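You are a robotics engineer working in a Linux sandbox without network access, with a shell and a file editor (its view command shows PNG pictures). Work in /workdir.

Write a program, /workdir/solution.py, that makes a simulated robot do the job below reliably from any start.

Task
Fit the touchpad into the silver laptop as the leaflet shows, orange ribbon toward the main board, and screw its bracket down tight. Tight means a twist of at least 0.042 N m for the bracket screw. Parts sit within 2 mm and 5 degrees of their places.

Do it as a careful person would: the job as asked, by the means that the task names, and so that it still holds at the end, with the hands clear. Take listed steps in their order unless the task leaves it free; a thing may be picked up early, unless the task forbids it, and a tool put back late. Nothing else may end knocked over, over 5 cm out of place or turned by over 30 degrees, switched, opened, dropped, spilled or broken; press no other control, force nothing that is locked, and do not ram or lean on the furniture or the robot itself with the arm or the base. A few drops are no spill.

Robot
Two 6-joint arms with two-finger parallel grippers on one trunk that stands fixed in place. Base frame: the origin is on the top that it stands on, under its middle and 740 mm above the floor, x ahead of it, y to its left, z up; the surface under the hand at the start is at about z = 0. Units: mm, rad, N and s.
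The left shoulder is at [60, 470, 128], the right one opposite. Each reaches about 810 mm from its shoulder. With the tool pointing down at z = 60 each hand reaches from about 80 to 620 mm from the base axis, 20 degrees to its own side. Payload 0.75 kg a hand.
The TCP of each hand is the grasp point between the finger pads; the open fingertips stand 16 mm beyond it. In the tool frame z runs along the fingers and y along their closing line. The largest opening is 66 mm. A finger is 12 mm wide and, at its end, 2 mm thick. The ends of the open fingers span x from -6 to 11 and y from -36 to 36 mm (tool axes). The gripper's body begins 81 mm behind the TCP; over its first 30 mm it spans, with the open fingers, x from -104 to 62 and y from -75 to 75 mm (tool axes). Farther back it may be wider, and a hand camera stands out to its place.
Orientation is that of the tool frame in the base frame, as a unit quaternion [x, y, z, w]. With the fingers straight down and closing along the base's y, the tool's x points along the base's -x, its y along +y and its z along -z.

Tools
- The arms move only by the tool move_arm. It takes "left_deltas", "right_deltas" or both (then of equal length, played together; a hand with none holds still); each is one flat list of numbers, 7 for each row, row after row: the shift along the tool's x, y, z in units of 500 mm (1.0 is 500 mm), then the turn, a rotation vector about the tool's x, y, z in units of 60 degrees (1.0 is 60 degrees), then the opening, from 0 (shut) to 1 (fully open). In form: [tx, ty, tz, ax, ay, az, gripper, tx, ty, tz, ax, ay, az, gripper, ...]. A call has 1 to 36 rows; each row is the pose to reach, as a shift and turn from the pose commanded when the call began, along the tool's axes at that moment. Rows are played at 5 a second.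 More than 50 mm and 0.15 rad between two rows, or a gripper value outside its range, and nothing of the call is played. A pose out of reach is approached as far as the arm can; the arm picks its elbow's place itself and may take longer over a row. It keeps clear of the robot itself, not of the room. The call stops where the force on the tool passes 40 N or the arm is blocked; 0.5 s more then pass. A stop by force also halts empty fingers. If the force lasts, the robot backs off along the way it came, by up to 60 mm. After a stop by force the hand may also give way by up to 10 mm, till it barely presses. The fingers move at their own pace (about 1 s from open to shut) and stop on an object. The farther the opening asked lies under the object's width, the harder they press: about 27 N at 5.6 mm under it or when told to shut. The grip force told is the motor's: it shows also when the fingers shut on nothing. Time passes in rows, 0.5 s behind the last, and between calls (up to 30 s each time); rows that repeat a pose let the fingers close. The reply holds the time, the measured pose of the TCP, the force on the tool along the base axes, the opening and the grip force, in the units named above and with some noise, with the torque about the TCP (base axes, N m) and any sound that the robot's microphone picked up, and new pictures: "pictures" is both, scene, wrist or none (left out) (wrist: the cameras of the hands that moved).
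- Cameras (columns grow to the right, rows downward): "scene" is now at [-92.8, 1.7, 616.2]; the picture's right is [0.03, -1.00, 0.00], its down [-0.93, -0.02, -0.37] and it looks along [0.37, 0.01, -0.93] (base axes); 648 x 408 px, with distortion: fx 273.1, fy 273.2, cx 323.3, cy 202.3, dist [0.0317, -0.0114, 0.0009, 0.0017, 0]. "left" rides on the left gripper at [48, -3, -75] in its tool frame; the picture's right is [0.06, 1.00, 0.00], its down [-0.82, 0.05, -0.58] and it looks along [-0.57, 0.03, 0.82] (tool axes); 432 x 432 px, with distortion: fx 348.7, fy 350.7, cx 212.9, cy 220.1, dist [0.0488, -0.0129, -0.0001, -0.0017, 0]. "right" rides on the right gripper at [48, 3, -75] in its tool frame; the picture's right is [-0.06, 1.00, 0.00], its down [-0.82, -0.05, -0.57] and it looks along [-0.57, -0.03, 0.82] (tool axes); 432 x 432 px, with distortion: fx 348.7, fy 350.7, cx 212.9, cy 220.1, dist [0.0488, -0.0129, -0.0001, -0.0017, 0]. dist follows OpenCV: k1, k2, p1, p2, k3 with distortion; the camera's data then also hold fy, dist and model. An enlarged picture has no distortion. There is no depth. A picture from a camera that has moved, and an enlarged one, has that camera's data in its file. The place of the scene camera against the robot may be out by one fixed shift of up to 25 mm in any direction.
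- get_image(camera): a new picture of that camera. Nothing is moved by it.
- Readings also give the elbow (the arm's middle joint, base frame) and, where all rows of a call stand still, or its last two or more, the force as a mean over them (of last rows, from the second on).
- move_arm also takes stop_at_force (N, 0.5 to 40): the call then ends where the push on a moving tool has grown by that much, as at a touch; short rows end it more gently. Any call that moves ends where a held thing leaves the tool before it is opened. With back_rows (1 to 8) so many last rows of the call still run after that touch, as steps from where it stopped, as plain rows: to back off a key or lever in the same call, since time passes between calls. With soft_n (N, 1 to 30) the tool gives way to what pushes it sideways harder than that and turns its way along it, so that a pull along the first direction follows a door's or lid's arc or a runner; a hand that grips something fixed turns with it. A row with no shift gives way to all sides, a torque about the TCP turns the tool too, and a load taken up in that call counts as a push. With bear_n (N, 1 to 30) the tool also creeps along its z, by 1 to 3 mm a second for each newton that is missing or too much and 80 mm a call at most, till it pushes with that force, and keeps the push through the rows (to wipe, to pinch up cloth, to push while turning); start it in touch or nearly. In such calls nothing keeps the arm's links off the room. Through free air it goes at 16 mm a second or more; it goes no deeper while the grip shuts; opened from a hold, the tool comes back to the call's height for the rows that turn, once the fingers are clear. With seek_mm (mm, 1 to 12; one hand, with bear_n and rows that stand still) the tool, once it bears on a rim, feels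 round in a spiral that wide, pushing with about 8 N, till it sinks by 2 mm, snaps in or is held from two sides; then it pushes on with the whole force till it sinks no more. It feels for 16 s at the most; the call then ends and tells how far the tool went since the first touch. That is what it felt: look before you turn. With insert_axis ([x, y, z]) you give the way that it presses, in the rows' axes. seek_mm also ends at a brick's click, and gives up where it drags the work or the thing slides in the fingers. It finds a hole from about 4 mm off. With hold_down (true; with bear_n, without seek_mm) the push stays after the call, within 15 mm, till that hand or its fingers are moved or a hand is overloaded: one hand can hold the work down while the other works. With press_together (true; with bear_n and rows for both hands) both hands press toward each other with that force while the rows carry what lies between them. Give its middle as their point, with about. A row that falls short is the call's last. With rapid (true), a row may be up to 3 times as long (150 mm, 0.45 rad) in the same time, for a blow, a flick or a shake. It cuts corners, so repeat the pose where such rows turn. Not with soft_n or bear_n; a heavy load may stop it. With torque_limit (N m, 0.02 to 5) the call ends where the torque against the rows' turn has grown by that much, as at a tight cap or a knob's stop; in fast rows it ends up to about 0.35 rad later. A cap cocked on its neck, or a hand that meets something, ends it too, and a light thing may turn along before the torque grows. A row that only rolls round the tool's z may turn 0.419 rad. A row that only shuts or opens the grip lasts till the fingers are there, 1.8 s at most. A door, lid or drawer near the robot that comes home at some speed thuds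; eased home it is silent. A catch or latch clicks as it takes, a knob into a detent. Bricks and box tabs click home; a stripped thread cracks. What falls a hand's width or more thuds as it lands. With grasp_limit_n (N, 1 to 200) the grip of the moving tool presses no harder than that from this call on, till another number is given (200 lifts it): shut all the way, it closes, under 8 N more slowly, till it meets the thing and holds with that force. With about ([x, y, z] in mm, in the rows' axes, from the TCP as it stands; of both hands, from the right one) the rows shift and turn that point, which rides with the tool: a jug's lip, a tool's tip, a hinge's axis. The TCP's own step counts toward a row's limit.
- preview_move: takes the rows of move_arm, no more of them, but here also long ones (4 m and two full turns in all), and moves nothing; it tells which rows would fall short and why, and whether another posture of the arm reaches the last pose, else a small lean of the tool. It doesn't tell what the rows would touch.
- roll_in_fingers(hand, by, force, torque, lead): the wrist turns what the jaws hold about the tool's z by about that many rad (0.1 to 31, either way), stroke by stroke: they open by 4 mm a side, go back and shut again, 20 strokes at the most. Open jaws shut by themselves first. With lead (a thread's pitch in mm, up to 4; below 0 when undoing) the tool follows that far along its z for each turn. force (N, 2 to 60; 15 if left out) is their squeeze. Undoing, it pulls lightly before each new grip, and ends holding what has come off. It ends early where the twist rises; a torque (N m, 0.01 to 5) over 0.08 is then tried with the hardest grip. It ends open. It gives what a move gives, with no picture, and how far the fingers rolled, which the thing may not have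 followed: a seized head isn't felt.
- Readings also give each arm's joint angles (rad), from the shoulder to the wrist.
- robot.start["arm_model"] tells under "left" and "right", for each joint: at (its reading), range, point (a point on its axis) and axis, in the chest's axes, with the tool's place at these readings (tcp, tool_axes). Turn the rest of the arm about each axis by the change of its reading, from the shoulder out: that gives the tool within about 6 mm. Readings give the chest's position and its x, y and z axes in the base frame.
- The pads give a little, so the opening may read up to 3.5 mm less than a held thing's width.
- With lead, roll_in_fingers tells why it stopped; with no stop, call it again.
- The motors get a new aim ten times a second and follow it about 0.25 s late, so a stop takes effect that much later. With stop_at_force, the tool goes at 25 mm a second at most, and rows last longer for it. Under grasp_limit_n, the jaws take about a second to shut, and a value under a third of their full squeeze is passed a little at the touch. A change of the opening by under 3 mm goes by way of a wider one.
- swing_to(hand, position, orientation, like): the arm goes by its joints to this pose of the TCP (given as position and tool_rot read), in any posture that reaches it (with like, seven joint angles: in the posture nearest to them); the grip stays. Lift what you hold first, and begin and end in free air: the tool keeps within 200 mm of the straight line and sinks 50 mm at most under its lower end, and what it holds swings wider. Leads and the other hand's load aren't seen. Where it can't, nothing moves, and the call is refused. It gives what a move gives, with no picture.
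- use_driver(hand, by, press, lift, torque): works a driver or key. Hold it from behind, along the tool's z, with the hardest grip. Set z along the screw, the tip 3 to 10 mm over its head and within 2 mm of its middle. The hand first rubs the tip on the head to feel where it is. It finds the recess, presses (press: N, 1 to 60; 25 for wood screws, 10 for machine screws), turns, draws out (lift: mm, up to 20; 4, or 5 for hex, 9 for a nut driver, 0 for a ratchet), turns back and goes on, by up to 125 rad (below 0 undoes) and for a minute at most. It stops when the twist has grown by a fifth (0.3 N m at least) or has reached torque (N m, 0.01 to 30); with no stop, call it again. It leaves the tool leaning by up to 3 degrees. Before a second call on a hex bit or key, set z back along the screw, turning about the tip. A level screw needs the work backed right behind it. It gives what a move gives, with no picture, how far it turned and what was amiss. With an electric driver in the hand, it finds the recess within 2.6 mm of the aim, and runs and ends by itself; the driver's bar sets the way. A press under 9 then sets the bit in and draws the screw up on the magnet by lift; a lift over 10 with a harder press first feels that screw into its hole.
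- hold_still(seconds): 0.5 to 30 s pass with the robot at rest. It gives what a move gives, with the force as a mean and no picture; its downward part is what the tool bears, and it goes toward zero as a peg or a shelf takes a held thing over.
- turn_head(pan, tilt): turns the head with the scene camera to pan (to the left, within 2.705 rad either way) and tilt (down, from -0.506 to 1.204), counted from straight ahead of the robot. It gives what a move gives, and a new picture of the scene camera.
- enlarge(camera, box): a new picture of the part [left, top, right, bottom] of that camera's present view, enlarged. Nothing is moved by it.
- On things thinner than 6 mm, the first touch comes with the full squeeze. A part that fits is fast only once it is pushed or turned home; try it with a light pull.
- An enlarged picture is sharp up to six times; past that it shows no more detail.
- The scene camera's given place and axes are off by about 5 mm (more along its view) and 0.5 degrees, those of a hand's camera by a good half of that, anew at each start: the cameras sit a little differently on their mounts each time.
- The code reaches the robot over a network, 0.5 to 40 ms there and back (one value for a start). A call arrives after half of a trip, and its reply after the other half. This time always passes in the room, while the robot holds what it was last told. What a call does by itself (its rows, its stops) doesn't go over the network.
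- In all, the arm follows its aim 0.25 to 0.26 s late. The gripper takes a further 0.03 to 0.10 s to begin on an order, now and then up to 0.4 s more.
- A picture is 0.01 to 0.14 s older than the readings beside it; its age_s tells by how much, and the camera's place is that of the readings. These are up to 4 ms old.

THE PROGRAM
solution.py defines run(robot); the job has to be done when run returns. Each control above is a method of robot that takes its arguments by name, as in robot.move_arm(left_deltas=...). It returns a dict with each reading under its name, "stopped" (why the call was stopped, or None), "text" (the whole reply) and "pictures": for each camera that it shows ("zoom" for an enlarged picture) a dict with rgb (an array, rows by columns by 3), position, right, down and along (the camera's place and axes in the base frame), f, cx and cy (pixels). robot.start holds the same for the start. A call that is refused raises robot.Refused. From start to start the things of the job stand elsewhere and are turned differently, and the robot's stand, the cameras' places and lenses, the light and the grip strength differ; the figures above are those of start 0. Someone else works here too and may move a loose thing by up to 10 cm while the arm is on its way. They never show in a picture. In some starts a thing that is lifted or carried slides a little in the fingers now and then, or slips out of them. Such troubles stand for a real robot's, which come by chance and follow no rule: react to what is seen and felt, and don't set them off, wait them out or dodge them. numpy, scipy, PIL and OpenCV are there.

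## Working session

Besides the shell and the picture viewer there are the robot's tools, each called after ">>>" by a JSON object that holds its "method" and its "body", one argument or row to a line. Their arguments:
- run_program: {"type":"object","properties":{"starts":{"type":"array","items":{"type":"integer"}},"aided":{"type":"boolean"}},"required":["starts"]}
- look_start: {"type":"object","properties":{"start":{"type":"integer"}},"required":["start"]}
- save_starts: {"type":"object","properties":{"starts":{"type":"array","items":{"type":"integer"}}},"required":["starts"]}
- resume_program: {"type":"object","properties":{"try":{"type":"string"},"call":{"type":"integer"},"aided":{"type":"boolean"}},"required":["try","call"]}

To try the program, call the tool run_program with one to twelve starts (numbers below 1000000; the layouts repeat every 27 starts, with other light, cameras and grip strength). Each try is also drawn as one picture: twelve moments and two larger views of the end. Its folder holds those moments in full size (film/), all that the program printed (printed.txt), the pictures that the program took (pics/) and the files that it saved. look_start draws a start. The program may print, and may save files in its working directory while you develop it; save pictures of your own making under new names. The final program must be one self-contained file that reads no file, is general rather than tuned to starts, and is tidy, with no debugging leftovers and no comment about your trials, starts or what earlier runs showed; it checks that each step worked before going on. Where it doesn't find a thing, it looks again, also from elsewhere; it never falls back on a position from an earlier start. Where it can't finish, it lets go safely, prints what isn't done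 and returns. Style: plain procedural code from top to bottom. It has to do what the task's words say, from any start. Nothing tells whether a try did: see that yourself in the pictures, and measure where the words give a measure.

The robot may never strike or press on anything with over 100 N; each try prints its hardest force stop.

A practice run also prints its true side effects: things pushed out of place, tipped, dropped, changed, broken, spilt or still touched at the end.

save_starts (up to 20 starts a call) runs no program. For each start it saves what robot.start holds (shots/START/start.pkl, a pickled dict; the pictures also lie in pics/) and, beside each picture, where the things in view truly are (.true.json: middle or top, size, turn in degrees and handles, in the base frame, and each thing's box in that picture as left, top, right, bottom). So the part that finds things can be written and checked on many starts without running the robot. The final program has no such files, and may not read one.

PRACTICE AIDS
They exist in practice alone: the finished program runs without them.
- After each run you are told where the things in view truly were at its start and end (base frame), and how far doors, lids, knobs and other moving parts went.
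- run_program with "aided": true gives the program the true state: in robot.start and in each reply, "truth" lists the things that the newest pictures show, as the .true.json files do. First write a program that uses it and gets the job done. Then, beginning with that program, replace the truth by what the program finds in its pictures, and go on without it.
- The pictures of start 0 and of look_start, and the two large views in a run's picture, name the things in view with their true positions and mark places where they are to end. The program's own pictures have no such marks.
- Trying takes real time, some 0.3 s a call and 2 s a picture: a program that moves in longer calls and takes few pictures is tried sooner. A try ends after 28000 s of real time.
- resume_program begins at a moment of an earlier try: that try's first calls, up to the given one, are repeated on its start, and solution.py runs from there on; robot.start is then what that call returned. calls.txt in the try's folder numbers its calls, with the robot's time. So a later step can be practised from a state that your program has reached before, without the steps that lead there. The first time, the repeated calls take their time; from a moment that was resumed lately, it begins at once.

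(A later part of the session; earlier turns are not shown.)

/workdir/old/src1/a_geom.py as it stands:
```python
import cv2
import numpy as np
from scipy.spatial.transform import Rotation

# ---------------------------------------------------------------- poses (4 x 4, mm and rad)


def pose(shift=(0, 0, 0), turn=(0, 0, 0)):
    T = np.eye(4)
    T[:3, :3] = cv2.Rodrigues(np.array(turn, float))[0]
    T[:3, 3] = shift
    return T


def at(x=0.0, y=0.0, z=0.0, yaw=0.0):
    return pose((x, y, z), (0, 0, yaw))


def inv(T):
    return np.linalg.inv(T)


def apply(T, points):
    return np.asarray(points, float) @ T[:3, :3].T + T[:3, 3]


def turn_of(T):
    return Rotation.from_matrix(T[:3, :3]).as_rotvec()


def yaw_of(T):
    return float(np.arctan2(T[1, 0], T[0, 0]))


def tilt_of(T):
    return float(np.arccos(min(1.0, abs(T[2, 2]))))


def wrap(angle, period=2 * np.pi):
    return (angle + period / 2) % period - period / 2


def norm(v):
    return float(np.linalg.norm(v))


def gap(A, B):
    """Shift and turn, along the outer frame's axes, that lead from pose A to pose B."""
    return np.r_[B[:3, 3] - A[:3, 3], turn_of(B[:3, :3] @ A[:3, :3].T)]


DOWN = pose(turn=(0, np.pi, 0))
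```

```bash
cd /workdir; cat src/a_geom.py src/c_kin.py src/d_motion.py
```

```text
import cv2
import numpy as np
from scipy.spatial.transform import Rotation


class Trouble(Exception):
    """A step did not work; the text tells what was seen or felt."""


def need(condition, trouble):
    if not condition:
        raise Trouble(trouble)


# ---------------------------------------------------------------- poses (4 x 4, mm and rad)


def pose(shift=(0, 0, 0), turn=(0, 0, 0)):
    T = np.eye(4)
    T[:3, :3] = cv2.Rodrigues(np.array(turn, float))[0]
    T[:3, 3] = shift
    return T


def at(x=0.0, y=0.0, z=0.0, yaw=0.0):
    return pose((x, y, z), (0, 0, yaw))


def inv(T):
    return np.linalg.inv(T)


def apply(T, points):
    return np.asarray(points, float) @ T[:3, :3].T + T[:3, 3]


def turn_of(T):
    return Rotation.from_matrix(T[:3, :3]).as_rotvec()


def yaw_of(T):
    return float(np.arctan2(T[1, 0], T[0, 0]))


def tilt_of(T):
    return float(np.arccos(min(1.0, abs(T[2, 2]))))


def wrap(angle, period=2 * np.pi):
    return (angle + period / 2) % period - period / 2


def norm(v):
    return float(np.linalg.norm(v))


def gap(A, B):
    """Shift and turn, along the outer frame's axes, that lead from pose A to pose B."""
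    return np.r_[B[:3, 3] - A[:3, 3], turn_of(B[:3, :3] @ A[:3, :3].T)]


def over(T, x=0.0, y=0.0, z=0.0, yaw=0.0, lean=0.0):
    """The pose of a hand that points down at a place given in the frame T."""
    return T @ at(x, y, z, yaw) @ pose(turn=(0, np.pi + lean, 0))


def level(T, z):
    return at(T[0, 3], T[1, 3], z, yaw_of(T))


def raised(T, height):
    return at(z=max(0, height - T[2, 3])) @ T


def along_sight(T, view, z):
    """The pose at height z that looks, from the view, to be at the same place as T."""
    ray = T[:3, 3] - view["pose"][:3, 3]
    return pose(ray * (z - T[2, 3]) / ray[2]) @ T


def apart(A, B):
    """The distance between two poses as seen from above."""
    return norm((B - A)[:2, 3])


# ---------------------------------------------------------------- the arms' kinematics

JOINTS = [0, 1, 3, 4, 5, 6]


def read_chain(start, hand):
    model = start["arm_model"][hand]
    chest = np.array(start["chest position"]).round()
    axes = np.array(model["axis"], float)[JOINTS]
    tool = pose(model["tcp"] + chest, turn_of(np.array(model["tool_axes"]).T))
    return dict(at=np.array(model["at"])[JOINTS], points=np.array(model["point"])[JOINTS] + chest,
                axes=axes / np.linalg.norm(axes, axis=1)[:, None], tool=tool, range=np.array(model["range"])[JOINTS])


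def forward(chain, angles):
    """The tool's pose at these joint angles, and its Jacobian."""
    T, axes, points = np.eye(4), [], []
    for axis, point, change in zip(chain["axes"], chain["points"], angles - chain["at"]):
        axes.append(T[:3, :3] @ axis)
        points.append(apply(T, point))
        joint = pose(turn=axis * change)
        joint[:3, 3] = point - joint[:3, :3] @ point
        T = T @ joint
    T = T @ chain["tool"]
    return T, np.vstack([np.cross(axes, T[:3, 3] - points).T, np.transpose(axes)])


def backward(chain, T, angles):
    for _ in range(40):
        now, jacobian = forward(chain, angles)
        step = np.linalg.lstsq(jacobian, gap(now, T), rcond=None)[0]
        angles = angles + step * min(1, 0.3 / (np.abs(step).max() + 1e-12))
        if np.abs(step).max() < 1e-5:
            break
    return angles


# ---------------------------------------------------------------- moving an arm
#
# An arm is a dict. Its "angles" are the joint readings, and the true angles differ from them by "offset" and by
# a sag that grows with reach. Friction makes each joint stop short of its aim: "lag" holds the middle and the
# half width of that dead band, learnt from every move, so that the aim can be set just beyond the goal.

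OPEN = 66.0
FINGERTIP = 15.0
ROLL_LIMIT = 3.0
JOINT_STIFFNESS = 1.1e6


def read_pose(reply, hand):
    return pose(reply[hand + "_position"], Rotation.from_quat(reply[hand + "_tool_rot"]).as_rotvec())


def camera_pose(picture):
    return pose(picture["position"], turn_of(np.c_[picture["right"], picture["down"], picture["along"]]))


def make_arm(robot, hand):
    start = robot.start
    arm = dict(robot=robot, hand=hand, chain=read_chain(start, hand), aim=read_pose(start, hand), opening=OPEN,
               holds=None, lens=start["pictures"][hand], trim=np.zeros(6), offset=np.zeros(11),
               offset_spread=np.diag(np.square([0.02, 0.015, 0.015, 0.05, 0.03, 0.06, 0.01, 0.005, 20, 20, 3])),
               lag=np.array([[0, 2.5], [-5, 11], [0, 7], [8, 3], [0, 3], [0, 3]]) / 1000,
               lag_spread=np.tile(np.diag([0.005, 0.003]) ** 2, (6, 1, 1)))
    arm["mount"] = at(z=-FINGERTIP) @ inv(arm["aim"]) @ camera_pose(arm["lens"])
    take_readings(arm, start)
    return arm


def take_readings(arm, reply):
    hand = arm["hand"]
    angles = np.array(reply[hand + "_joint angles"])[JOINTS]
    T, jacobian = forward(arm["chain"], angles)
    weight = 1 / np.repeat([0.06, 0.0012], 3)
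    rows = np.vstack([jacobian * weight[:, None], np.eye(6) / 0.0006])
    wanted = np.r_[gap(T, read_pose(reply, hand)) * weight, np.zeros(6)]
    arm.update(angles=angles + np.linalg.lstsq(rows, wanted, rcond=None)[0], reply=reply,
               width=reply[hand + "_gripper_width"], force=np.array(reply[hand + "_wrist_force"]))


def offset_basis(arm, angles):
    """How the true joint angles depend on the six joint offsets and the two sags."""
    levers = -forward(arm["chain"], angles)[1][2] / 450
    return np.c_[np.eye(6), np.diag(levers)[:, 1:3]]


def tip_at(arm, angles):
    """The true pose of the point between the fingertips, on the tool's axis."""
    true = angles + offset_basis(arm, angles) @ arm["offset"][:8]
    return pose(arm["offset"][8:]) @ forward(arm["chain"], true)[0] @ at(z=FINGERTIP)


def tip(arm):
    return tip_at(arm, arm["angles"])


def jacobian_at(arm, point):
    """How a point that rides with the hand shifts and turns with each joint."""
    tool, jacobian = forward(arm["chain"], arm["angles"] + arm["offset"][:6])
    jacobian[:3] += np.cross(jacobian[3:].T, point - arm["offset"][8:] - tool[:3, 3]).T
    return jacobian


def angles_for(arm, T, near):
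    tool = pose(-arm["offset"][8:]) @ T @ at(z=-FINGERTIP)
    true = backward(arm["chain"], tool, near + arm["offset"][:6])
    angles = true - offset_basis(arm, true - arm["offset"][:6]) @ arm["offset"][:8]
    angles[5] = np.clip(wrap(angles[5]), -ROLL_LIMIT, ROLL_LIMIT)
    return angles


def bearing(arm, T):
    """The direction from the shoulder to a pose: the yaw that the hand has there when its wrist is not rolled."""
    x, y = T[:2, 3] - arm["chain"]["points"][0, :2]
    return float(np.arctan2(y, x))


def lose_aim(arm):
    """After a call that moved the aim by itself, takes the aim to be where the arm rests."""
    lag = 0 if "now the measured one" in arm["reply"]["text"] else arm["lag"][:, 0]
    arm["aim"] = forward(arm["chain"], arm["angles"] + lag)[0]
    arm["lag_spread"][:, 0, 0] += 0.008 ** 2


def learn_lag(arm, before, wanted):
    lag = backward(arm["chain"], arm["aim"], arm["angles"]) - arm["angles"]
    moved = arm["angles"] - before
    drift = 0.0004 + 0.01 * min(norm(moved[:5]), 0.6)
    for j, spread in enumerate(arm["lag_spread"]):
        spread += np.diag([drift, drift / 2]) ** 2
        sliding = abs(moved[j]) > 0.002
        row = np.array([1, np.sign(moved[j] if sliding else wanted[j] - before[j])])
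        surprise = lag[j] - row @ arm["lag"][j]
        if sliding or surprise * row[1] > 0:
            gain = spread @ row / (row @ spread @ row + 0.003 ** 2)
            arm["lag"][j] += gain * surprise
            spread -= np.outer(gain, row @ spread)
    arm["lag"][:, 1] = np.clip(arm["lag"][:, 1], 0.001, [0.005, 0.02, 0.016, 0.005, 0.007, 0.005])


def rows_for(arm, aims):
    """A row for each aim (a pose of the tool as the motors read it)."""
    rows, turn = [], np.zeros(3)
    for aim in aims:
        step = inv(arm["aim"]) @ aim
        short = turn_of(step)
        long = short - 2 * np.pi * short / (norm(short) + 1e-9)
        turn = long if norm(short) > 0.3 and norm(long - turn) < norm(short - turn) else short
        rows += [*(step[:3, 3] / 500), *(turn / (np.pi / 3)), np.clip(arm["opening"] / OPEN, 0, 1)]
    return {arm["hand"] + "_deltas": [float(v) for v in rows]}


def send(arm, aims, **options):
    """Plays the aims. Tells whether all were played in full."""
    reply = arm["robot"].move_arm(**rows_for(arm, aims), **options)
    take_readings(arm, reply)
    whole = not reply["stopped"] and "out of reach" not in reply["text"]
    arm["aim"] = aims[-1]
    if not whole:
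        dbg('STOP', notes(reply), tip(arm)[:3, 3], arm['force'])  # DBG
        lose_aim(arm)
    thing = arm["holds"]
    if thing and ("left the tool" in reply["text"] or arm["width"] < thing["width"] / 2):
        thing.update(pose=level(tip(arm) @ thing["held"], 10), dropped=True)
        arm["holds"] = None
        raise Trouble(f"the {thing['name']} slipped out of the fingers")
    return whole


def reaches(arm, poses):
    """Tells whether the fingertips can go through the poses, with some room toward the arm's own shoulder."""
    aims, angles = [], arm["angles"]
    for T in poses:
        inward = np.r_[arm["chain"]["points"][0, :2] - T[:2, 3], 0]
        for room in (0, 6):
            angles = angles_for(arm, pose(room * inward / norm(inward)) @ T, angles)
            aims.append(forward(arm["chain"], angles)[0])
    return "would fall short" not in arm["robot"].preview_move(**rows_for(arm, aims))["text"]


def follow(arm, path, learn=True, **options):
    """Takes the joints through a list of angles, each aim set beyond its goal by the joint's lag."""
    before = arm["angles"]
    steps = np.diff([before, *path], axis=0)
    beyond = arm["lag"][:, 0] + arm["lag"][:, 1] * np.clip(steps * len(path) / 0.0008, -1, 1)
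    whole = send(arm, [forward(arm["chain"], angles)[0] for angles in path + beyond], **options)
    if learn and whole:
        learn_lag(arm, before, path[-1])
    return whole


def line_of_poses(arm, start, goal, speed):
    """A pose for each row of a straight move at up to speed (mm/s). The wrist rolls the way that it has room."""
    roll = angles_for(arm, goal, arm["angles"])[5] - angles_for(arm, start, arm["angles"])[5]
    way = gap(start, goal @ at(yaw=-roll))
    turn = max(norm(way[3:] + roll * T[:3, 2]) for T in (start, goal))
    count = int(np.ceil(1.5 * max(norm(way[:3]) / (speed * 0.2), turn / 0.12, 0.1)))
    parts = np.arange(1, count + 1) / count
    return [pose(start[:3, 3] + part * way[:3], turn_of(pose(turn=part * way[3:]) @ start)) @ at(yaw=part * roll)
            for part in parts ** 2 * (3 - 2 * parts)]


def move(arm, goal, speed=150.0, **options):
    """Takes the fingertips to a pose along a straight line. Tells whether nothing stopped them."""
    path = [arm["angles"]]
    for T in line_of_poses(arm, tip(arm), goal, speed):
        path.append(angles_for(arm, T, path[-1]))
    return all(follow(arm, piece, **options) for piece in np.array_split(path[1:], (len(path) + 34) // 36))


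def settle(arm, goal, across=0.3, height=0.4, turn=0.012, point=(0, 0, 0), tries=25):
    """Nudges the arm until a point that rides with the fingertips rests at its goal. Tells whether it does."""
    for _ in range(tries):
        now = tip(arm)
        miss = gap(now @ pose(point), goal @ pose(point))
        if norm(miss[:2]) < across and abs(miss[2]) < height and np.abs(miss[3:]).max() < turn:
            return True
        jacobian = jacobian_at(arm, apply(now, point))
        step = np.linalg.solve(jacobian, miss)
        step[3:] *= np.abs(step[3:]) > 0.6 * turn
        step[:3] = np.linalg.solve(jacobian[:3, :3], miss[:3] - jacobian[:3, 3:] @ step[3:])
        if not follow(arm, [arm["angles"] + step * min(1, 0.04 / norm(step))]):
            break
    return False


def rise_of(jacobian, elbow):
    """The change of the joints that lifts a point by 1 mm.

    A nearly straight arm would hardly turn its shoulder for that, so it is made to, and the wrist makes up for it."""
    rise = inv(jacobian)[:, 2]
    if elbow < 1.1:
        rise += (0.0015 - rise[1]) * np.r_[0, 1, np.linalg.solve(jacobian[:3, 2:5], -jacobian[:3, 1]), 0]
    return rise


def tap(arm, place, end, push, gain=0.4):
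    """Lifts an end (a pose in the hand) and sets it down on a place, aiming push below it. Gives the miss.

    The same long way down each time leaves the joints with the same lag, so a trim can take up a share (gain) of
    the miss: sideways by the wrist, and in height if the tap is aimed to end in the air."""
    jacobian = jacobian_at(arm, (tip(arm) @ end)[:3, 3])
    rise, height = rise_of(jacobian, arm["angles"][2]), gap(place, tip(arm) @ end)[2]
    goal = angles_for(arm, place @ inv(end), arm["angles"]) + arm["trim"]
    path = [arm["angles"] + max(1, z - height) * rise for z in (5, 11)]
    follow(arm, path + [goal + z * rise for z in (16, 17, *np.linspace(13, -push, 5))], learn=False)
    miss = gap(place, tip(arm) @ end)[:3]
    arm["trim"][3:5] -= gain * np.linalg.solve(jacobian[:2, 3:5], np.clip(miss[:2], -4, 4))
    if push < -3:
        arm["trim"] -= gain * (miss[2] + push) * rise
    dbg('tap', push, miss, arm['force'][2], tilt_of(tip(arm)) * 57.3)  # DBG
    return miss


def feel(arm, place, end):
    """Taps lower and lower, until a flat place has twice held the end back. Gives the height at which it does."""
    arm["trim"] = np.zeros(6)
    for gain in (0.8, 0.5, 0.5, 0.5):
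        if abs(tap(arm, place, end, -4, gain)[2] - 4) < 1.5 - gain:
            break
    push, touches = 1.0, [np.inf]
    for _ in range(12):
        height = tap(arm, place, end, push)[2]
        if height + push > 0.7:
            if min(abs(height - touch) for touch in touches) < 0.25:
                return place[2, 3] + height
            touches.append(height)
        push = 1.6 - height
    raise Trouble("the hand felt nothing firm under it")


def sink(arm, mouth, end, least, play, tries=20):
    """Taps until the end of the held thing sinks by least, within play of a hole's axis. Tells whether it did."""
    for k in range(tries):
        aside = at(yaw=2.4 * k)[:3, 0] * 0.3 * np.sqrt(max(0, k - 2))
        trim = arm["trim"].copy()
        miss = tap(arm, pose(aside) @ mouth, end, least + 1.2) + aside
        if norm(miss[:2]) < play and miss[2] < -least:
            arm["trim"] = trim
            return True
    return False


def grip(arm, opening):
    arm["opening"] = opening
    send(arm, [arm["aim"]] * 2)


def hold(arm, thing):
    thing["held"] = inv(tip(arm)) @ thing["pose"]
    thing["held"][1, 3] = 0
    arm["holds"] = thing


def grab(arm, thing):
    grip(arm, 0)
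    dbg('grab', thing['name'], arm['width'], gap(np.eye(4), inv(tip(arm)) @ over(thing["pose"])) * DEG)  # DBG
    if abs(arm["width"] - thing["width"]) > 1 + thing["width"] / 15:
        grip(arm, thing["width"] + 10)
        raise Trouble(f"the fingers did not get hold of the {thing['name']}")
    hold(arm, thing)


def release(arm):
    thing, arm["holds"] = arm["holds"], None
    thing["pose"] = tip(arm) @ thing["held"]
    grip(arm, thing["width"] + 9)


def roll(arm, angle, step=0.41, push=0.0, **options):
    """Rolls the wrist to an angle, by step in each row; over the first quarter turn it aims push farther down."""
    turn = np.clip(angle - arm["angles"][5], -34 * step, 34 * step)
    yaws = np.linspace(0, turn, int(abs(turn) / step) + 2)[1:]
    send(arm, [arm["aim"] @ at(z=push * min(1, abs(yaw) / 1.5), yaw=yaw) for yaw in yaws], **options)
```

```bash
cd /workdir; cat src/b_vision.py src/e_shapes.py src/f_look.py
```

```text
# ---------------------------------------------------------------- finding outlines in pictures
#
# An outline is an array with one row for each edge point: its place (3), the edge's direction (3), the way out
# of the shape (3), the colour mix that is greater inside than outside (3) and the height of the wall below it.

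LIGHT = np.array([1, 1, 1]) / 3
WARM = np.array([1.0, 0, -1.0])
BRASS = np.array([0.5, 0, -1.0])
GREEN = np.array([-1.0, 2.0, -1.0])
ANY = np.zeros(3)


def line(a, b, colour, wall=0.0, step=1.5):
    """An edge from a to b, with the inside on its left."""
    a, b = np.array(a, float), np.array(b, float)
    count = max(1, round(norm(b - a) / step))
    along = (b - a) / norm(b - a)
    places = a + np.outer((np.arange(count) + 0.5) / count, b - a)
    return np.c_[places, np.tile(np.r_[along, along[1], -along[0], 0, colour, wall], (count, 1))]


def rectangle(x0, x1, y0, y1, z, colour, wall=0.0, cut=0.7, step=1.5):
    sides = [((x0 + cut, y0), (x1 - cut, y0)), ((x1, y0 + cut), (x1, y1 - cut)),
             ((x1 - cut, y1), (x0 + cut, y1)), ((x0, y1 - cut), (x0, y0 + cut))]
    return np.vstack([line((*a, z), (*b, z), colour, wall, step) for a, b in sides])


def circle(x, y, z, radius, colour, wall=0.0, count=24, hole=False):
    a = np.arange(count) * 2 * np.pi / count
    out = np.c_[np.cos(a), np.sin(a), 0 * a]
    along = np.c_[-np.sin(a), np.cos(a), 0 * a]
    sign = -1 if hole else 1
    return np.c_[out * radius + (x, y, z), sign * along, sign * out, np.tile(np.r_[colour, wall], (count, 1))]


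def silhouette(corners, eye, colour, step=1.0):
    """The outline that a convex body shows to an eye."""
    middle = corners.mean(0)
    rays = (corners - eye) @ np.linalg.svd([middle - eye])[2].T
    hull = corners[cv2.convexHull((rays[:, 1:] / rays[:, :1]).astype(np.float32), returnPoints=False)[:, 0]]
    outline = np.vstack([line(a, b, colour, step=step) for a, b in zip(hull, np.roll(hull, 1, 0))])
    outline[:, 6:9] = outline[:, :3] - middle
    return outline


def unhidden(outline, eye, profile):
    """The part of an outline that a round body on the z axis, given as (height, radius) pairs, leaves in sight."""
    rays = outline[:, :3] + np.linspace(0, 1, 100)[:, None, None] * (eye - outline[:, :3])
    radius = np.interp(rays[..., 2], *np.transpose(profile), left=0, right=0)
    return outline[(np.hypot(rays[..., 0], rays[..., 1]) > radius).all(0)]


def moved(outline, T):
    turned = [outline[:, k:k + 3] @ T[:3, :3].T for k in (3, 6)]
    return np.hstack([apply(T, outline[:, :3]), *turned, outline[:, 9:]])


def project(view, points):
    """Pixels and depths of points that are given in the frame in which the view has its pose."""
    local = apply(inv(view["pose"]), points)
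    depth = np.maximum(local[..., 2], 1.0)
    return local[..., :2] / depth[..., None] * view["f"] + (view["cx"], view["cy"]), depth


def on_plane(view, pixel, z):
    ray = view["pose"][:3, :3] @ ((pixel[0] - view["cx"]) / view["f"], (pixel[1] - view["cy"]) / view["f"], 1)
    return view["pose"][:3, 3] + ray * (z - view["pose"][2, 3]) / ray[2]


def sample(image, pixels, border=cv2.BORDER_REPLICATE):
    grid = np.clip(pixels, -1e4, 1e4).astype(np.float32)
    if grid.ndim == 2:
        return cv2.remap(image, grid[None], None, cv2.INTER_LINEAR, borderMode=border)[0]
    return cv2.remap(image, grid, None, cv2.INTER_LINEAR, borderMode=border)


def make_view(picture, camera):
    rgb = cv2.GaussianBlur(np.asarray(picture["rgb"], np.float32), (0, 0), 0.8)
    clear = np.zeros(rgb.shape[:2], np.uint8)
    clear[3:-3, 3:-3] = 255
    return dict(rgb=rgb, clear=clear, pose=camera, f=picture["f"], cx=picture["cx"], cy=picture["cy"])


def hide(view, corners, margin=2):
    """Marks what lies behind a convex body as not seen."""
    hull = cv2.convexHull(np.clip(project(view, corners)[0], -3e4, 3e4).round().astype(np.int32))
    cv2.fillPoly(view["clear"], [hull], 0)
    cv2.polylines(view["clear"], [hull], True, 0, 2 * int(margin) + 1)


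def is_clear(view, pixels):
    return sample(view["clear"], pixels, cv2.BORDER_CONSTANT) == 255


def outward(along, out):
    normals = along[:, ::-1] * (1, -1) / (np.linalg.norm(along, axis=1)[:, None] + 1e-9)
    return normals * np.where((normals * out).sum(1) < 0, -1, 1)[:, None]


def lay_out(view, outline, T):
    """Where an outline at pose T shows: points, pixels, outward normals, doubt (pixels) and what is in sight.

    Where the wall under an edge faces the camera, the edge may show anywhere on that wall."""
    points = outline[:, :3].copy()
    pixels = project(view, apply(T, points))[0]
    along = project(view, apply(T, points + 0.05 * outline[:, 3:6]))[0] - pixels
    out = project(view, apply(T, points + 0.05 * outline[:, 6:9]))[0] - pixels
    normals = outward(along, out)
    foot = project(view, apply(T, points - np.outer(outline[:, 12], (0, 0, 1))))[0]
    doubt = np.maximum(((foot - pixels) * normals).sum(1), 0) / 2
    points[:, 2] -= (doubt > 0) * outline[:, 12] / 2
    pixels = project(view, apply(T, points))[0]
    return points, pixels, normals, doubt, is_clear(view, pixels)


def find_edges(view, pixels, normals, colours, reach, least=0.03):
    """Looks along each normal for the step in colour; gives its distance in pixels, nan where there is none."""
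    steps = np.arange(-np.ceil(reach) - 1.5, np.ceil(reach) + 1.6, 0.5)
    spots = pixels[:, None] + normals[:, None] * steps[:, None]
    side = normals[:, None, ::-1] * (1, -1)
    rgb = sum(sample(view["rgb"], spots + k * side) for k in (-1, 0, 1)) / 3
    fall = (rgb[:, :-4] - rgb[:, 4:]) / 2
    fall = np.where(colours.any(1)[:, None], (fall * colours[:, None]).sum(2), np.sqrt((fall ** 2).mean(2)))
    steps = steps[2:-2]
    contrast = fall / (rgb.mean(2)[:, 2:-2] + 20) * is_clear(view, spots[:, 2:-2])
    peak = (fall[:, 1:-1] >= fall[:, :-2]) & (fall[:, 1:-1] > fall[:, 2:]) & (contrast[:, 1:-1] > least)
    merit = peak * np.sqrt(np.abs(contrast[:, 1:-1])) * np.exp(-0.7 * (steps[1:-1] / reach) ** 2)
    rows, best = np.arange(len(pixels)), merit.argmax(1) + 1
    a, b, c = fall[rows, best - 1], fall[rows, best], fall[rows, best + 1]
    found = steps[best] + 0.25 * (a - c) / np.minimum(a - 2 * b + c, -1e-6)
    return np.where(merit.max(1) > 0, found, np.nan)


def fit(sights, T, slack, reach=3.0, prior=None):
    """Moves a thing from pose T onto its edges in the sights (view, outline), looking up to reach (mm) away.

    slack tells how far the pose may lie from the prior, along and about its own axes (mm, rad). Gives the
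    pose, the share of the points in sight that met an edge, and the pose's information matrix."""
    prior = T if prior is None else prior
    stiffness = np.diag(1 / np.square(slack))
    share, information = 0.0, stiffness
    for shrink in (1, 0.7, 0.4, 0.2, 0.1, 0):
        matches, in_sight = [], 0
        for view, outline in sights:
            points, pixels, normals, doubt, seen = lay_out(view, outline, T)
            if seen.sum() < 3:
                continue
            scale = view["f"] / np.median(project(view, apply(T, points[seen]))[1])
            span = max(2.5, 0.15 * scale, reach * shrink * scale)
            seen &= doubt < span
            if not seen.any():
                continue
            in_sight += seen.sum()
            offset = find_edges(view, pixels[seen], normals[seen], outline[seen, 9:12], span)
            use = np.flatnonzero(seen)[np.isfinite(offset)]
            target = (pixels[use] * normals[use]).sum(1) + offset[np.isfinite(offset)]
            noise = np.hypot(max(0.35, 0.04 * scale, reach * shrink * scale / 4), doubt[use])
            matches.append((view, points[use], normals[use], target, noise))
        if sum(len(match[1]) for match in matches) < 8:
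            return T, 0.0, stiffness
        for _ in range(4):
            slopes, misses = [], []
            for view, points, normals, target, noise in matches:
                M = inv(view["pose"]) @ T
                local = apply(M, points)
                flat = local[:, :2] / local[:, 2:]
                pull = np.c_[normals, -(normals * flat).sum(1)] * view["f"] / local[:, 2:] @ M[:3, :3]
                slopes.append(np.c_[pull, np.cross(points, pull)] / noise[:, None])
                misses.append((target - ((flat * view["f"] + (view["cx"], view["cy"])) * normals).sum(1)) / noise)
            slopes, misses = np.vstack(slopes), np.concatenate(misses)
            weighted = slopes.T / (1 + (misses / 2.5) ** 2) ** 2
            information = weighted @ slopes / 4 + stiffness
            home = gap(np.eye(4), inv(T) @ prior)
            step = np.linalg.solve(information, weighted @ misses / 4 + stiffness @ home)
            T = T @ pose(step[:3], step[3:])
        share = (np.abs(misses) < 2.5).sum() / max(in_sight, 20)
    return T, float(share), information


def doubled(x, y):
    """Directions at twice their angle, so that opposite ones agree."""
    return np.stack([x * x - y * y, 2 * x * y], -1)


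def search(view, outline, T, radius, yaws, cell=1.0):
    """The pose in the plane of T, within radius and at one of the yaws, where the outline matches best; its score."""
    size = int(np.hypot(*outline[:, :2].T).max() / cell * 1.15) + 3
    half = size + int(radius / cell)
    x, y = np.meshgrid(*[np.arange(-half, half + 1) * cell] * 2)
    pixels, depth = project(view, apply(T, np.dstack([x, y, 0 * x])))
    soft = cv2.GaussianBlur(view["rgb"], (0, 0), max(0.3, 0.4 * cell * view["f"] / max(depth[half, half], 50)))
    flat = cv2.GaussianBlur(np.log(sample(soft, pixels) + 20), (0, 0), 1.5)
    clear = cv2.erode(is_clear(view, pixels).astype(np.uint8), np.ones((3, 3), np.uint8))
    dy, dx = np.gradient(flat, axis=(0, 1))
    fields = []
    for colour in np.unique(outline[:, 9:12], axis=0):
        slope = np.dstack([dx @ colour, dy @ colour]) if colour.any() else doubled(dx, dy).mean(2)
        slope *= (clear / (np.linalg.norm(slope, axis=2) + (0.04 if colour.any() else 0.04 ** 2)))[..., None]
        fields.append((colour.any(), (outline[:, 9:12] == colour).all(1), slope.astype(np.float32)))
    eye = apply(inv(T), view["pose"][:3, 3])
    best = (-np.inf, T)
    for yaw in yaws:
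        rays = apply(at(yaw=yaw), [outline[:, :3] + 0.05 * way for way in (0, outline[:, 3:6], outline[:, 6:9])]) - eye
        points, along, out = (eye - rays * eye[2] / rays[..., 2:])[..., :2]
        out = outward(along - points, out - points)
        cells = np.clip((points / cell).round().astype(int) + size, 0, 2 * size)
        score = 0
        for signed, chosen, slope in fields:
            stamp = np.zeros((2 * size + 1, 2 * size + 1, 2), np.float32)
            np.add.at(stamp, (cells[chosen, 1], cells[chosen, 0]), (-out if signed else doubled(*out.T))[chosen])
            score = score + cv2.matchTemplate(slope, stamp, cv2.TM_CCORR) / len(outline)
        _, top, _, (column, row) = cv2.minMaxLoc(score)
        if top > best[0]:
            best = (top, T @ at((column + size - half) * cell, (row + size - half) * cell, 0, yaw))
    return best[1], best[0]


# ---------------------------------------------------------------- the shapes of the things
#
# Each thing's x runs along it, and its y toward the main board where it belongs in the laptop. Its origin is the
# middle of its top face; the seat's is the middle of its floor.

POSTS = [(-58, -14.05), (58, 14.05), (-58, 14.05), (58, -14.05)]
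POST_TOP = 4.55
RACK_HOLES = [32.2 * k for k in (-1.5, -0.5, 0.5, 1.5)]
RACK_TO_HEAD = 8.8
SCREW_LENGTH = 8.2
HEAD_HEIGHT = 3.8
DRIVER_LENGTH = 136.0

# Round bodies, as (height, radius) pairs.
CAP = [(-14, 8.0), (-12, 8.5), (-3, 8.5), (0, 6.0)]
HANDLE = [(-67, 9.7), (-14, 9.7)]
COLLAR = [(-86, 3.8), (-78, 6.95), (-67, 6.95)]
SHAFT = [(-136, 0.8), (-134.7, 2.15), (-86, 2.15)]
FOOT = [(-8, 33.9), (0, 33.9)]
TUBE = [(0, 12), (38, 12)]


def round_body(profile, count=32):
    return np.vstack([circle(0, 0, z, radius, ANY, count=count)[:, :3] for z, radius in profile])


def laptop_outline():
    """What stays in sight of the laptop when the parts are in: the ribbon's lead and the main board's edge."""
    return np.vstack([rectangle(-6, 6, 29.55, 58, 0.2, WARM),
                      line((-90, 58.08, 0.2), (-8, 58.08, 0.2), -LIGHT, step=3),
                      line((8, 58.08, 0.2), (90, 58.08, 0.2), -LIGHT, step=3)])


def posts_outline():
    return np.vstack([laptop_outline()] + [circle(x, y, POST_TOP, 4.15, WARM, POST_TOP) for x, y in POSTS])


def seat_outline():
    return np.vstack([posts_outline(), rectangle(-48, 48, -27, 27, 0, -LIGHT, cut=9.2)])


def pad_outline():
    board = np.vstack([rectangle(-47.5, 47.5, -26.5, 26.5, 0, GREEN, cut=2.1),
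                       rectangle(-28.55, 40.28, -21.54, 21.32, 0, LIGHT, cut=1.1),
                       rectangle(-27.69, 39.42, -20.68, 20.46, 0, -LIGHT, cut=1.1)])
    ribbon = [line((-9.1, 26, 0.2), (-9.1, 22, 0.2), WARM, step=0.7),
              line((9.1, 22, 0.2), (9.1, 26, 0.2), WARM, step=0.7),
              line((8, 26.6, 0.2), (-8, 26.6, 0.2), WARM, step=0.7),
              line((-10, 14.37, 0.2), (10, 14.37, 0.2), LIGHT, step=0.7)]
    return np.vstack([board[(np.abs(board[:, 0]) > 13) | (board[:, 1] < 0)], *ribbon])


def bracket_outline(colour):
    ends = rectangle(-64, 64, -20, 20, 0, colour, 1.2)
    windows = [circle(x, 0, 0, 9.13, colour, 1.2, 36, True) for x in (-26, 0, 26)]
    holes = [circle(x, y, 0, 2.0, colour, 1.2, 16, True) for x, y in POSTS]
    return np.vstack([ends[np.abs(ends[:, 0]) > 46], *windows, *holes])


def hole_outline():
    """The brass post, as it shows through a hole of the bracket."""
    return circle(0, 0, -0.4, 2.2, -BRASS, 0.5, 48, True)


def rack_outline(screws):
    heads = [moved(head_outline(24), at(x, 0, RACK_TO_HEAD)) for x in screws]
    return np.vstack([rectangle(-65, 65, -20, 20, 0, WARM, 9), *heads])


def head_outline(count=48):
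    return circle(0, 0, -0.7, 3.27, -LIGHT, HEAD_HEIGHT - 0.7, count)


def held_head_outline():
    outline = head_outline(96)
    return outline[np.abs(outline[:, 1]) < 2.5]


def driver_outline(eye):
    collar = unhidden(silhouette(round_body(COLLAR, 64), eye, WARM), eye, HANDLE)
    return np.vstack([silhouette(round_body(CAP, 48), eye, WARM), collar])


def stand_outline(eye):
    return unhidden(silhouette(round_body(FOOT, 64), eye, -LIGHT, 3), eye, TUBE + [(136, 12)])


def finger_outline(width):
    """The edges of both fingers, about the point between their tips."""
    edges = [((8.52, -0.14, -0.11), (-1.2, -0.14, -0.03), (0, -1, 0.3)),
             ((-1.55, -0.14, -0.03), (-11.73, 2.6, -30), (-1, -1, 0)),
             ((8.52, -0.14, -0.11), (8.52, 1.43, -0.11), (1, 0, 0)),
             ((8.52, 1.43, -0.11), (12.47, 10.39, -20), (1, 0, 0))]
    finger = []
    for a, b, out in edges:
        finger.append(line(a, b, -LIGHT, step=0.7))
        finger[-1][:, 6:9] = out
    finger = np.vstack(finger)
    finger[:, 1] += width / 2
    return np.vstack([finger, finger * np.r_[np.tile((1, -1, 1), 3), np.ones(4)]])


def finger_body(width, side):
    corners = np.array([(-1.6, -0.2, 0), (8.6, -0.2, 0), (8.6, 1.5, 0), (-1.6, 1.5, 0),
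                        (-27, 6, -75), (24, 6, -75), (24, 36, -75), (-27, 36, -75)])
    return (corners + (0, width / 2, 0)) * (1, side, 1)


def box(x, y, z0, z1):
    return np.array([(i * x, j * y, z) for i in (-1, 1) for j in (-1, 1) for z in (z0, z1)], float)


# ---------------------------------------------------------------- looking with a hand's camera

FREE = [30, 30, 30, 0.15, 0.15, 0.3]
LEVEL = [30, 30, 0.3, 0.004, 0.004, 0.3]
LYING = [30, 30, 5, 0.003, 0.003, 0.3]
UPRIGHT = [30, 30, 5, 0.015, 0.015, 0.001]
FROM_AFAR = [60, 60, 40, 0.01, 0.01, 0.3]


def zoom_box(lens, camera, points, margin=6.0):
    """The part of a camera's picture that holds the points, with the picture's proportions."""
    size = np.array(lens["rgb"].shape[1::-1], float)
    if points is None:
        return [0, 0, int(size[0]), int(size[1])]
    pixels = project(dict(lens, pose=camera), points)[0]
    low, high = np.clip(pixels.min(0) - margin, 0, size), np.clip(pixels.max(0) + margin, 0, size)
    span = size * np.clip(((high - low) / size).max(), 1 / 6, 1)
    corner = np.clip((low + high - span) / 2, 0, size - span)
    return [int(round(v)) for v in (*corner, *(corner + span))]


def eye(arm):
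    return tip(arm) @ arm["mount"]


def look(arm, points=None, fingers=False):
    """A view from the hand, enlarged round the points. The fingers are masked out unless they are asked for."""
    send(arm, [arm["aim"]])
    reply = arm["robot"].enlarge(camera=arm["hand"], box=zoom_box(arm["lens"], eye(arm), points))
    view = make_view(reply["pictures"]["zoom"], eye(arm))
    for side in () if fingers else (-1, 1):
        hide(view, apply(tip(arm), finger_body(arm["width"], side)), 1 + view["f"] / 250)
    return view


def find_fingers(arm):
    """Corrects the camera's place on the hand from where it sees the fingertips. Tells whether it saw them."""
    view, outline, here = look(arm, fingers=True), finger_outline(arm["width"]), tip(arm)
    T, score = max((search(view, outline, here @ at(z=z), 9, [0], 0.3) for z in range(-8, 9, 2)),
                   key=lambda found: found[1])
    T, share, _ = fit([(view, outline)], T, [3, 3, 3, 0.005, 0.005, 0.005], 1.5, here)
    dbg('fingers', score, share, gap(np.eye(4), inv(here) @ T) * DEG); shot('fingers', view, [(outline, T)])  # DBG
    if share > 0.8:
        arm["mount"] = inv(T) @ view["pose"]
    return share > 0.8


def correct(arm, seen, known, information, loose):
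    """Corrects the arm's offsets so that a thing that was seen at one pose lies at its known one.

    Of a loose thing only the height is known, and that it lies level. Gives the change of the hand's pose."""
    before = tip(arm)
    slope = np.c_[jacobian_at(arm, seen[:3, 3]) @ offset_basis(arm, arm["angles"]), np.eye(6)[:, :3]]
    axes = np.kron(np.eye(2), seen[:3, :3])
    noise = axes @ inv(information) @ axes.T + np.diag(np.square([0.2, 0.2, 0.2, 0.002, 0.002, 0.002]))
    noise += loose * np.diag([1e6, 1e6, 0.1, 0, 0, 10])
    spread = arm["offset_spread"] + np.diag(np.square([0.0005] * 8 + [0.1] * 3))
    gain = spread @ slope.T @ inv(slope @ spread @ slope.T + noise)
    arm["offset"] = arm["offset"] + gain @ gap(seen, known)
    arm["offset_spread"] = spread - gain @ slope @ spread
    return tip(arm) @ inv(before)


def outline_in(view, thing, T):
    """A thing's outline; that of a round thing depends on where it is seen from."""
    outline = thing["outline"]
    return outline(apply(inv(T), view["pose"][:3, 3])) if callable(outline) else outline


def yaws_within(turn, step):
    return np.linspace(-turn, turn, 2 * round(turn / step) + 1)


def locate(thing, view, radius=0.0, turn=0.0, slack=None, heights=(0,)):
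    """Finds a thing in a view, within a radius and turn of its pose. Keeps the new pose and tells if it is there."""
    T, score = thing["pose"], 1.0
    if radius:
        yaws, cell = yaws_within(min(turn, thing["turn"]), 0.07), thing["cell"] * np.interp(radius, (8, 60), (1, 2))
        T, score = max((search(view, outline_in(view, thing, T), at(z=z) @ T, radius, yaws, cell) for z in heights),
                       key=lambda found: found[1])
    prior = T
    for reach in (5, 2):
        sights = [(view, outline_in(view, thing, T))]
        T, share, information = fit(sights, T, slack or thing["slack"], reach * thing["cell"], prior)
    dbg('locate', thing['name'], score, share, gap(thing['pose'], T) * DEG, '@', T[:3, 3]); shot(thing['name'], view, [(sights[0][1], T)])  # DBG
    if share < 0.6 or (radius > 10 and score < 0.12):
        return False
    thing.update(pose=T, information=information)
    return True


def locate_in_hand(arm, view, radius=0.0, slack=None):
    """Measures anew how the held thing lies in the fingers. Tells whether it was seen."""
    thing = arm["holds"]
    thing["pose"] = tip(arm) @ thing["held"]
    seen = locate(thing, view, slack=slack) or (radius and locate(thing, view, radius, slack=slack))
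    thing["held"] = inv(tip(arm)) @ thing["pose"]
    return seen


def sight(arm, thing, view, radius=4.0, turn=0.0, loose=True):
    """Locates a thing that lies level at a known height, and corrects the arm's offsets by it."""
    known = thing["pose"]
    if not locate(thing, view, radius, turn, FREE):
        return False
    for _ in range(1 if loose else 2):
        seen = thing["pose"]
        change = correct(arm, seen, level(seen, thing["z"]) if loose else known, thing["information"], loose)
        view["pose"], thing["pose"] = change @ view["pose"], change @ seen
    T = fit([(view, thing["outline"])], thing["pose"], LEVEL, 1, level(thing["pose"], thing["z"]))[0]
    dbg('   after', gap(thing['pose'], T) * DEG, arm['offset'][:8] * 57.3, arm['offset'][8:])  # DBG
    thing["pose"] = level(T, thing["z"]) if loose else known
    return True
```

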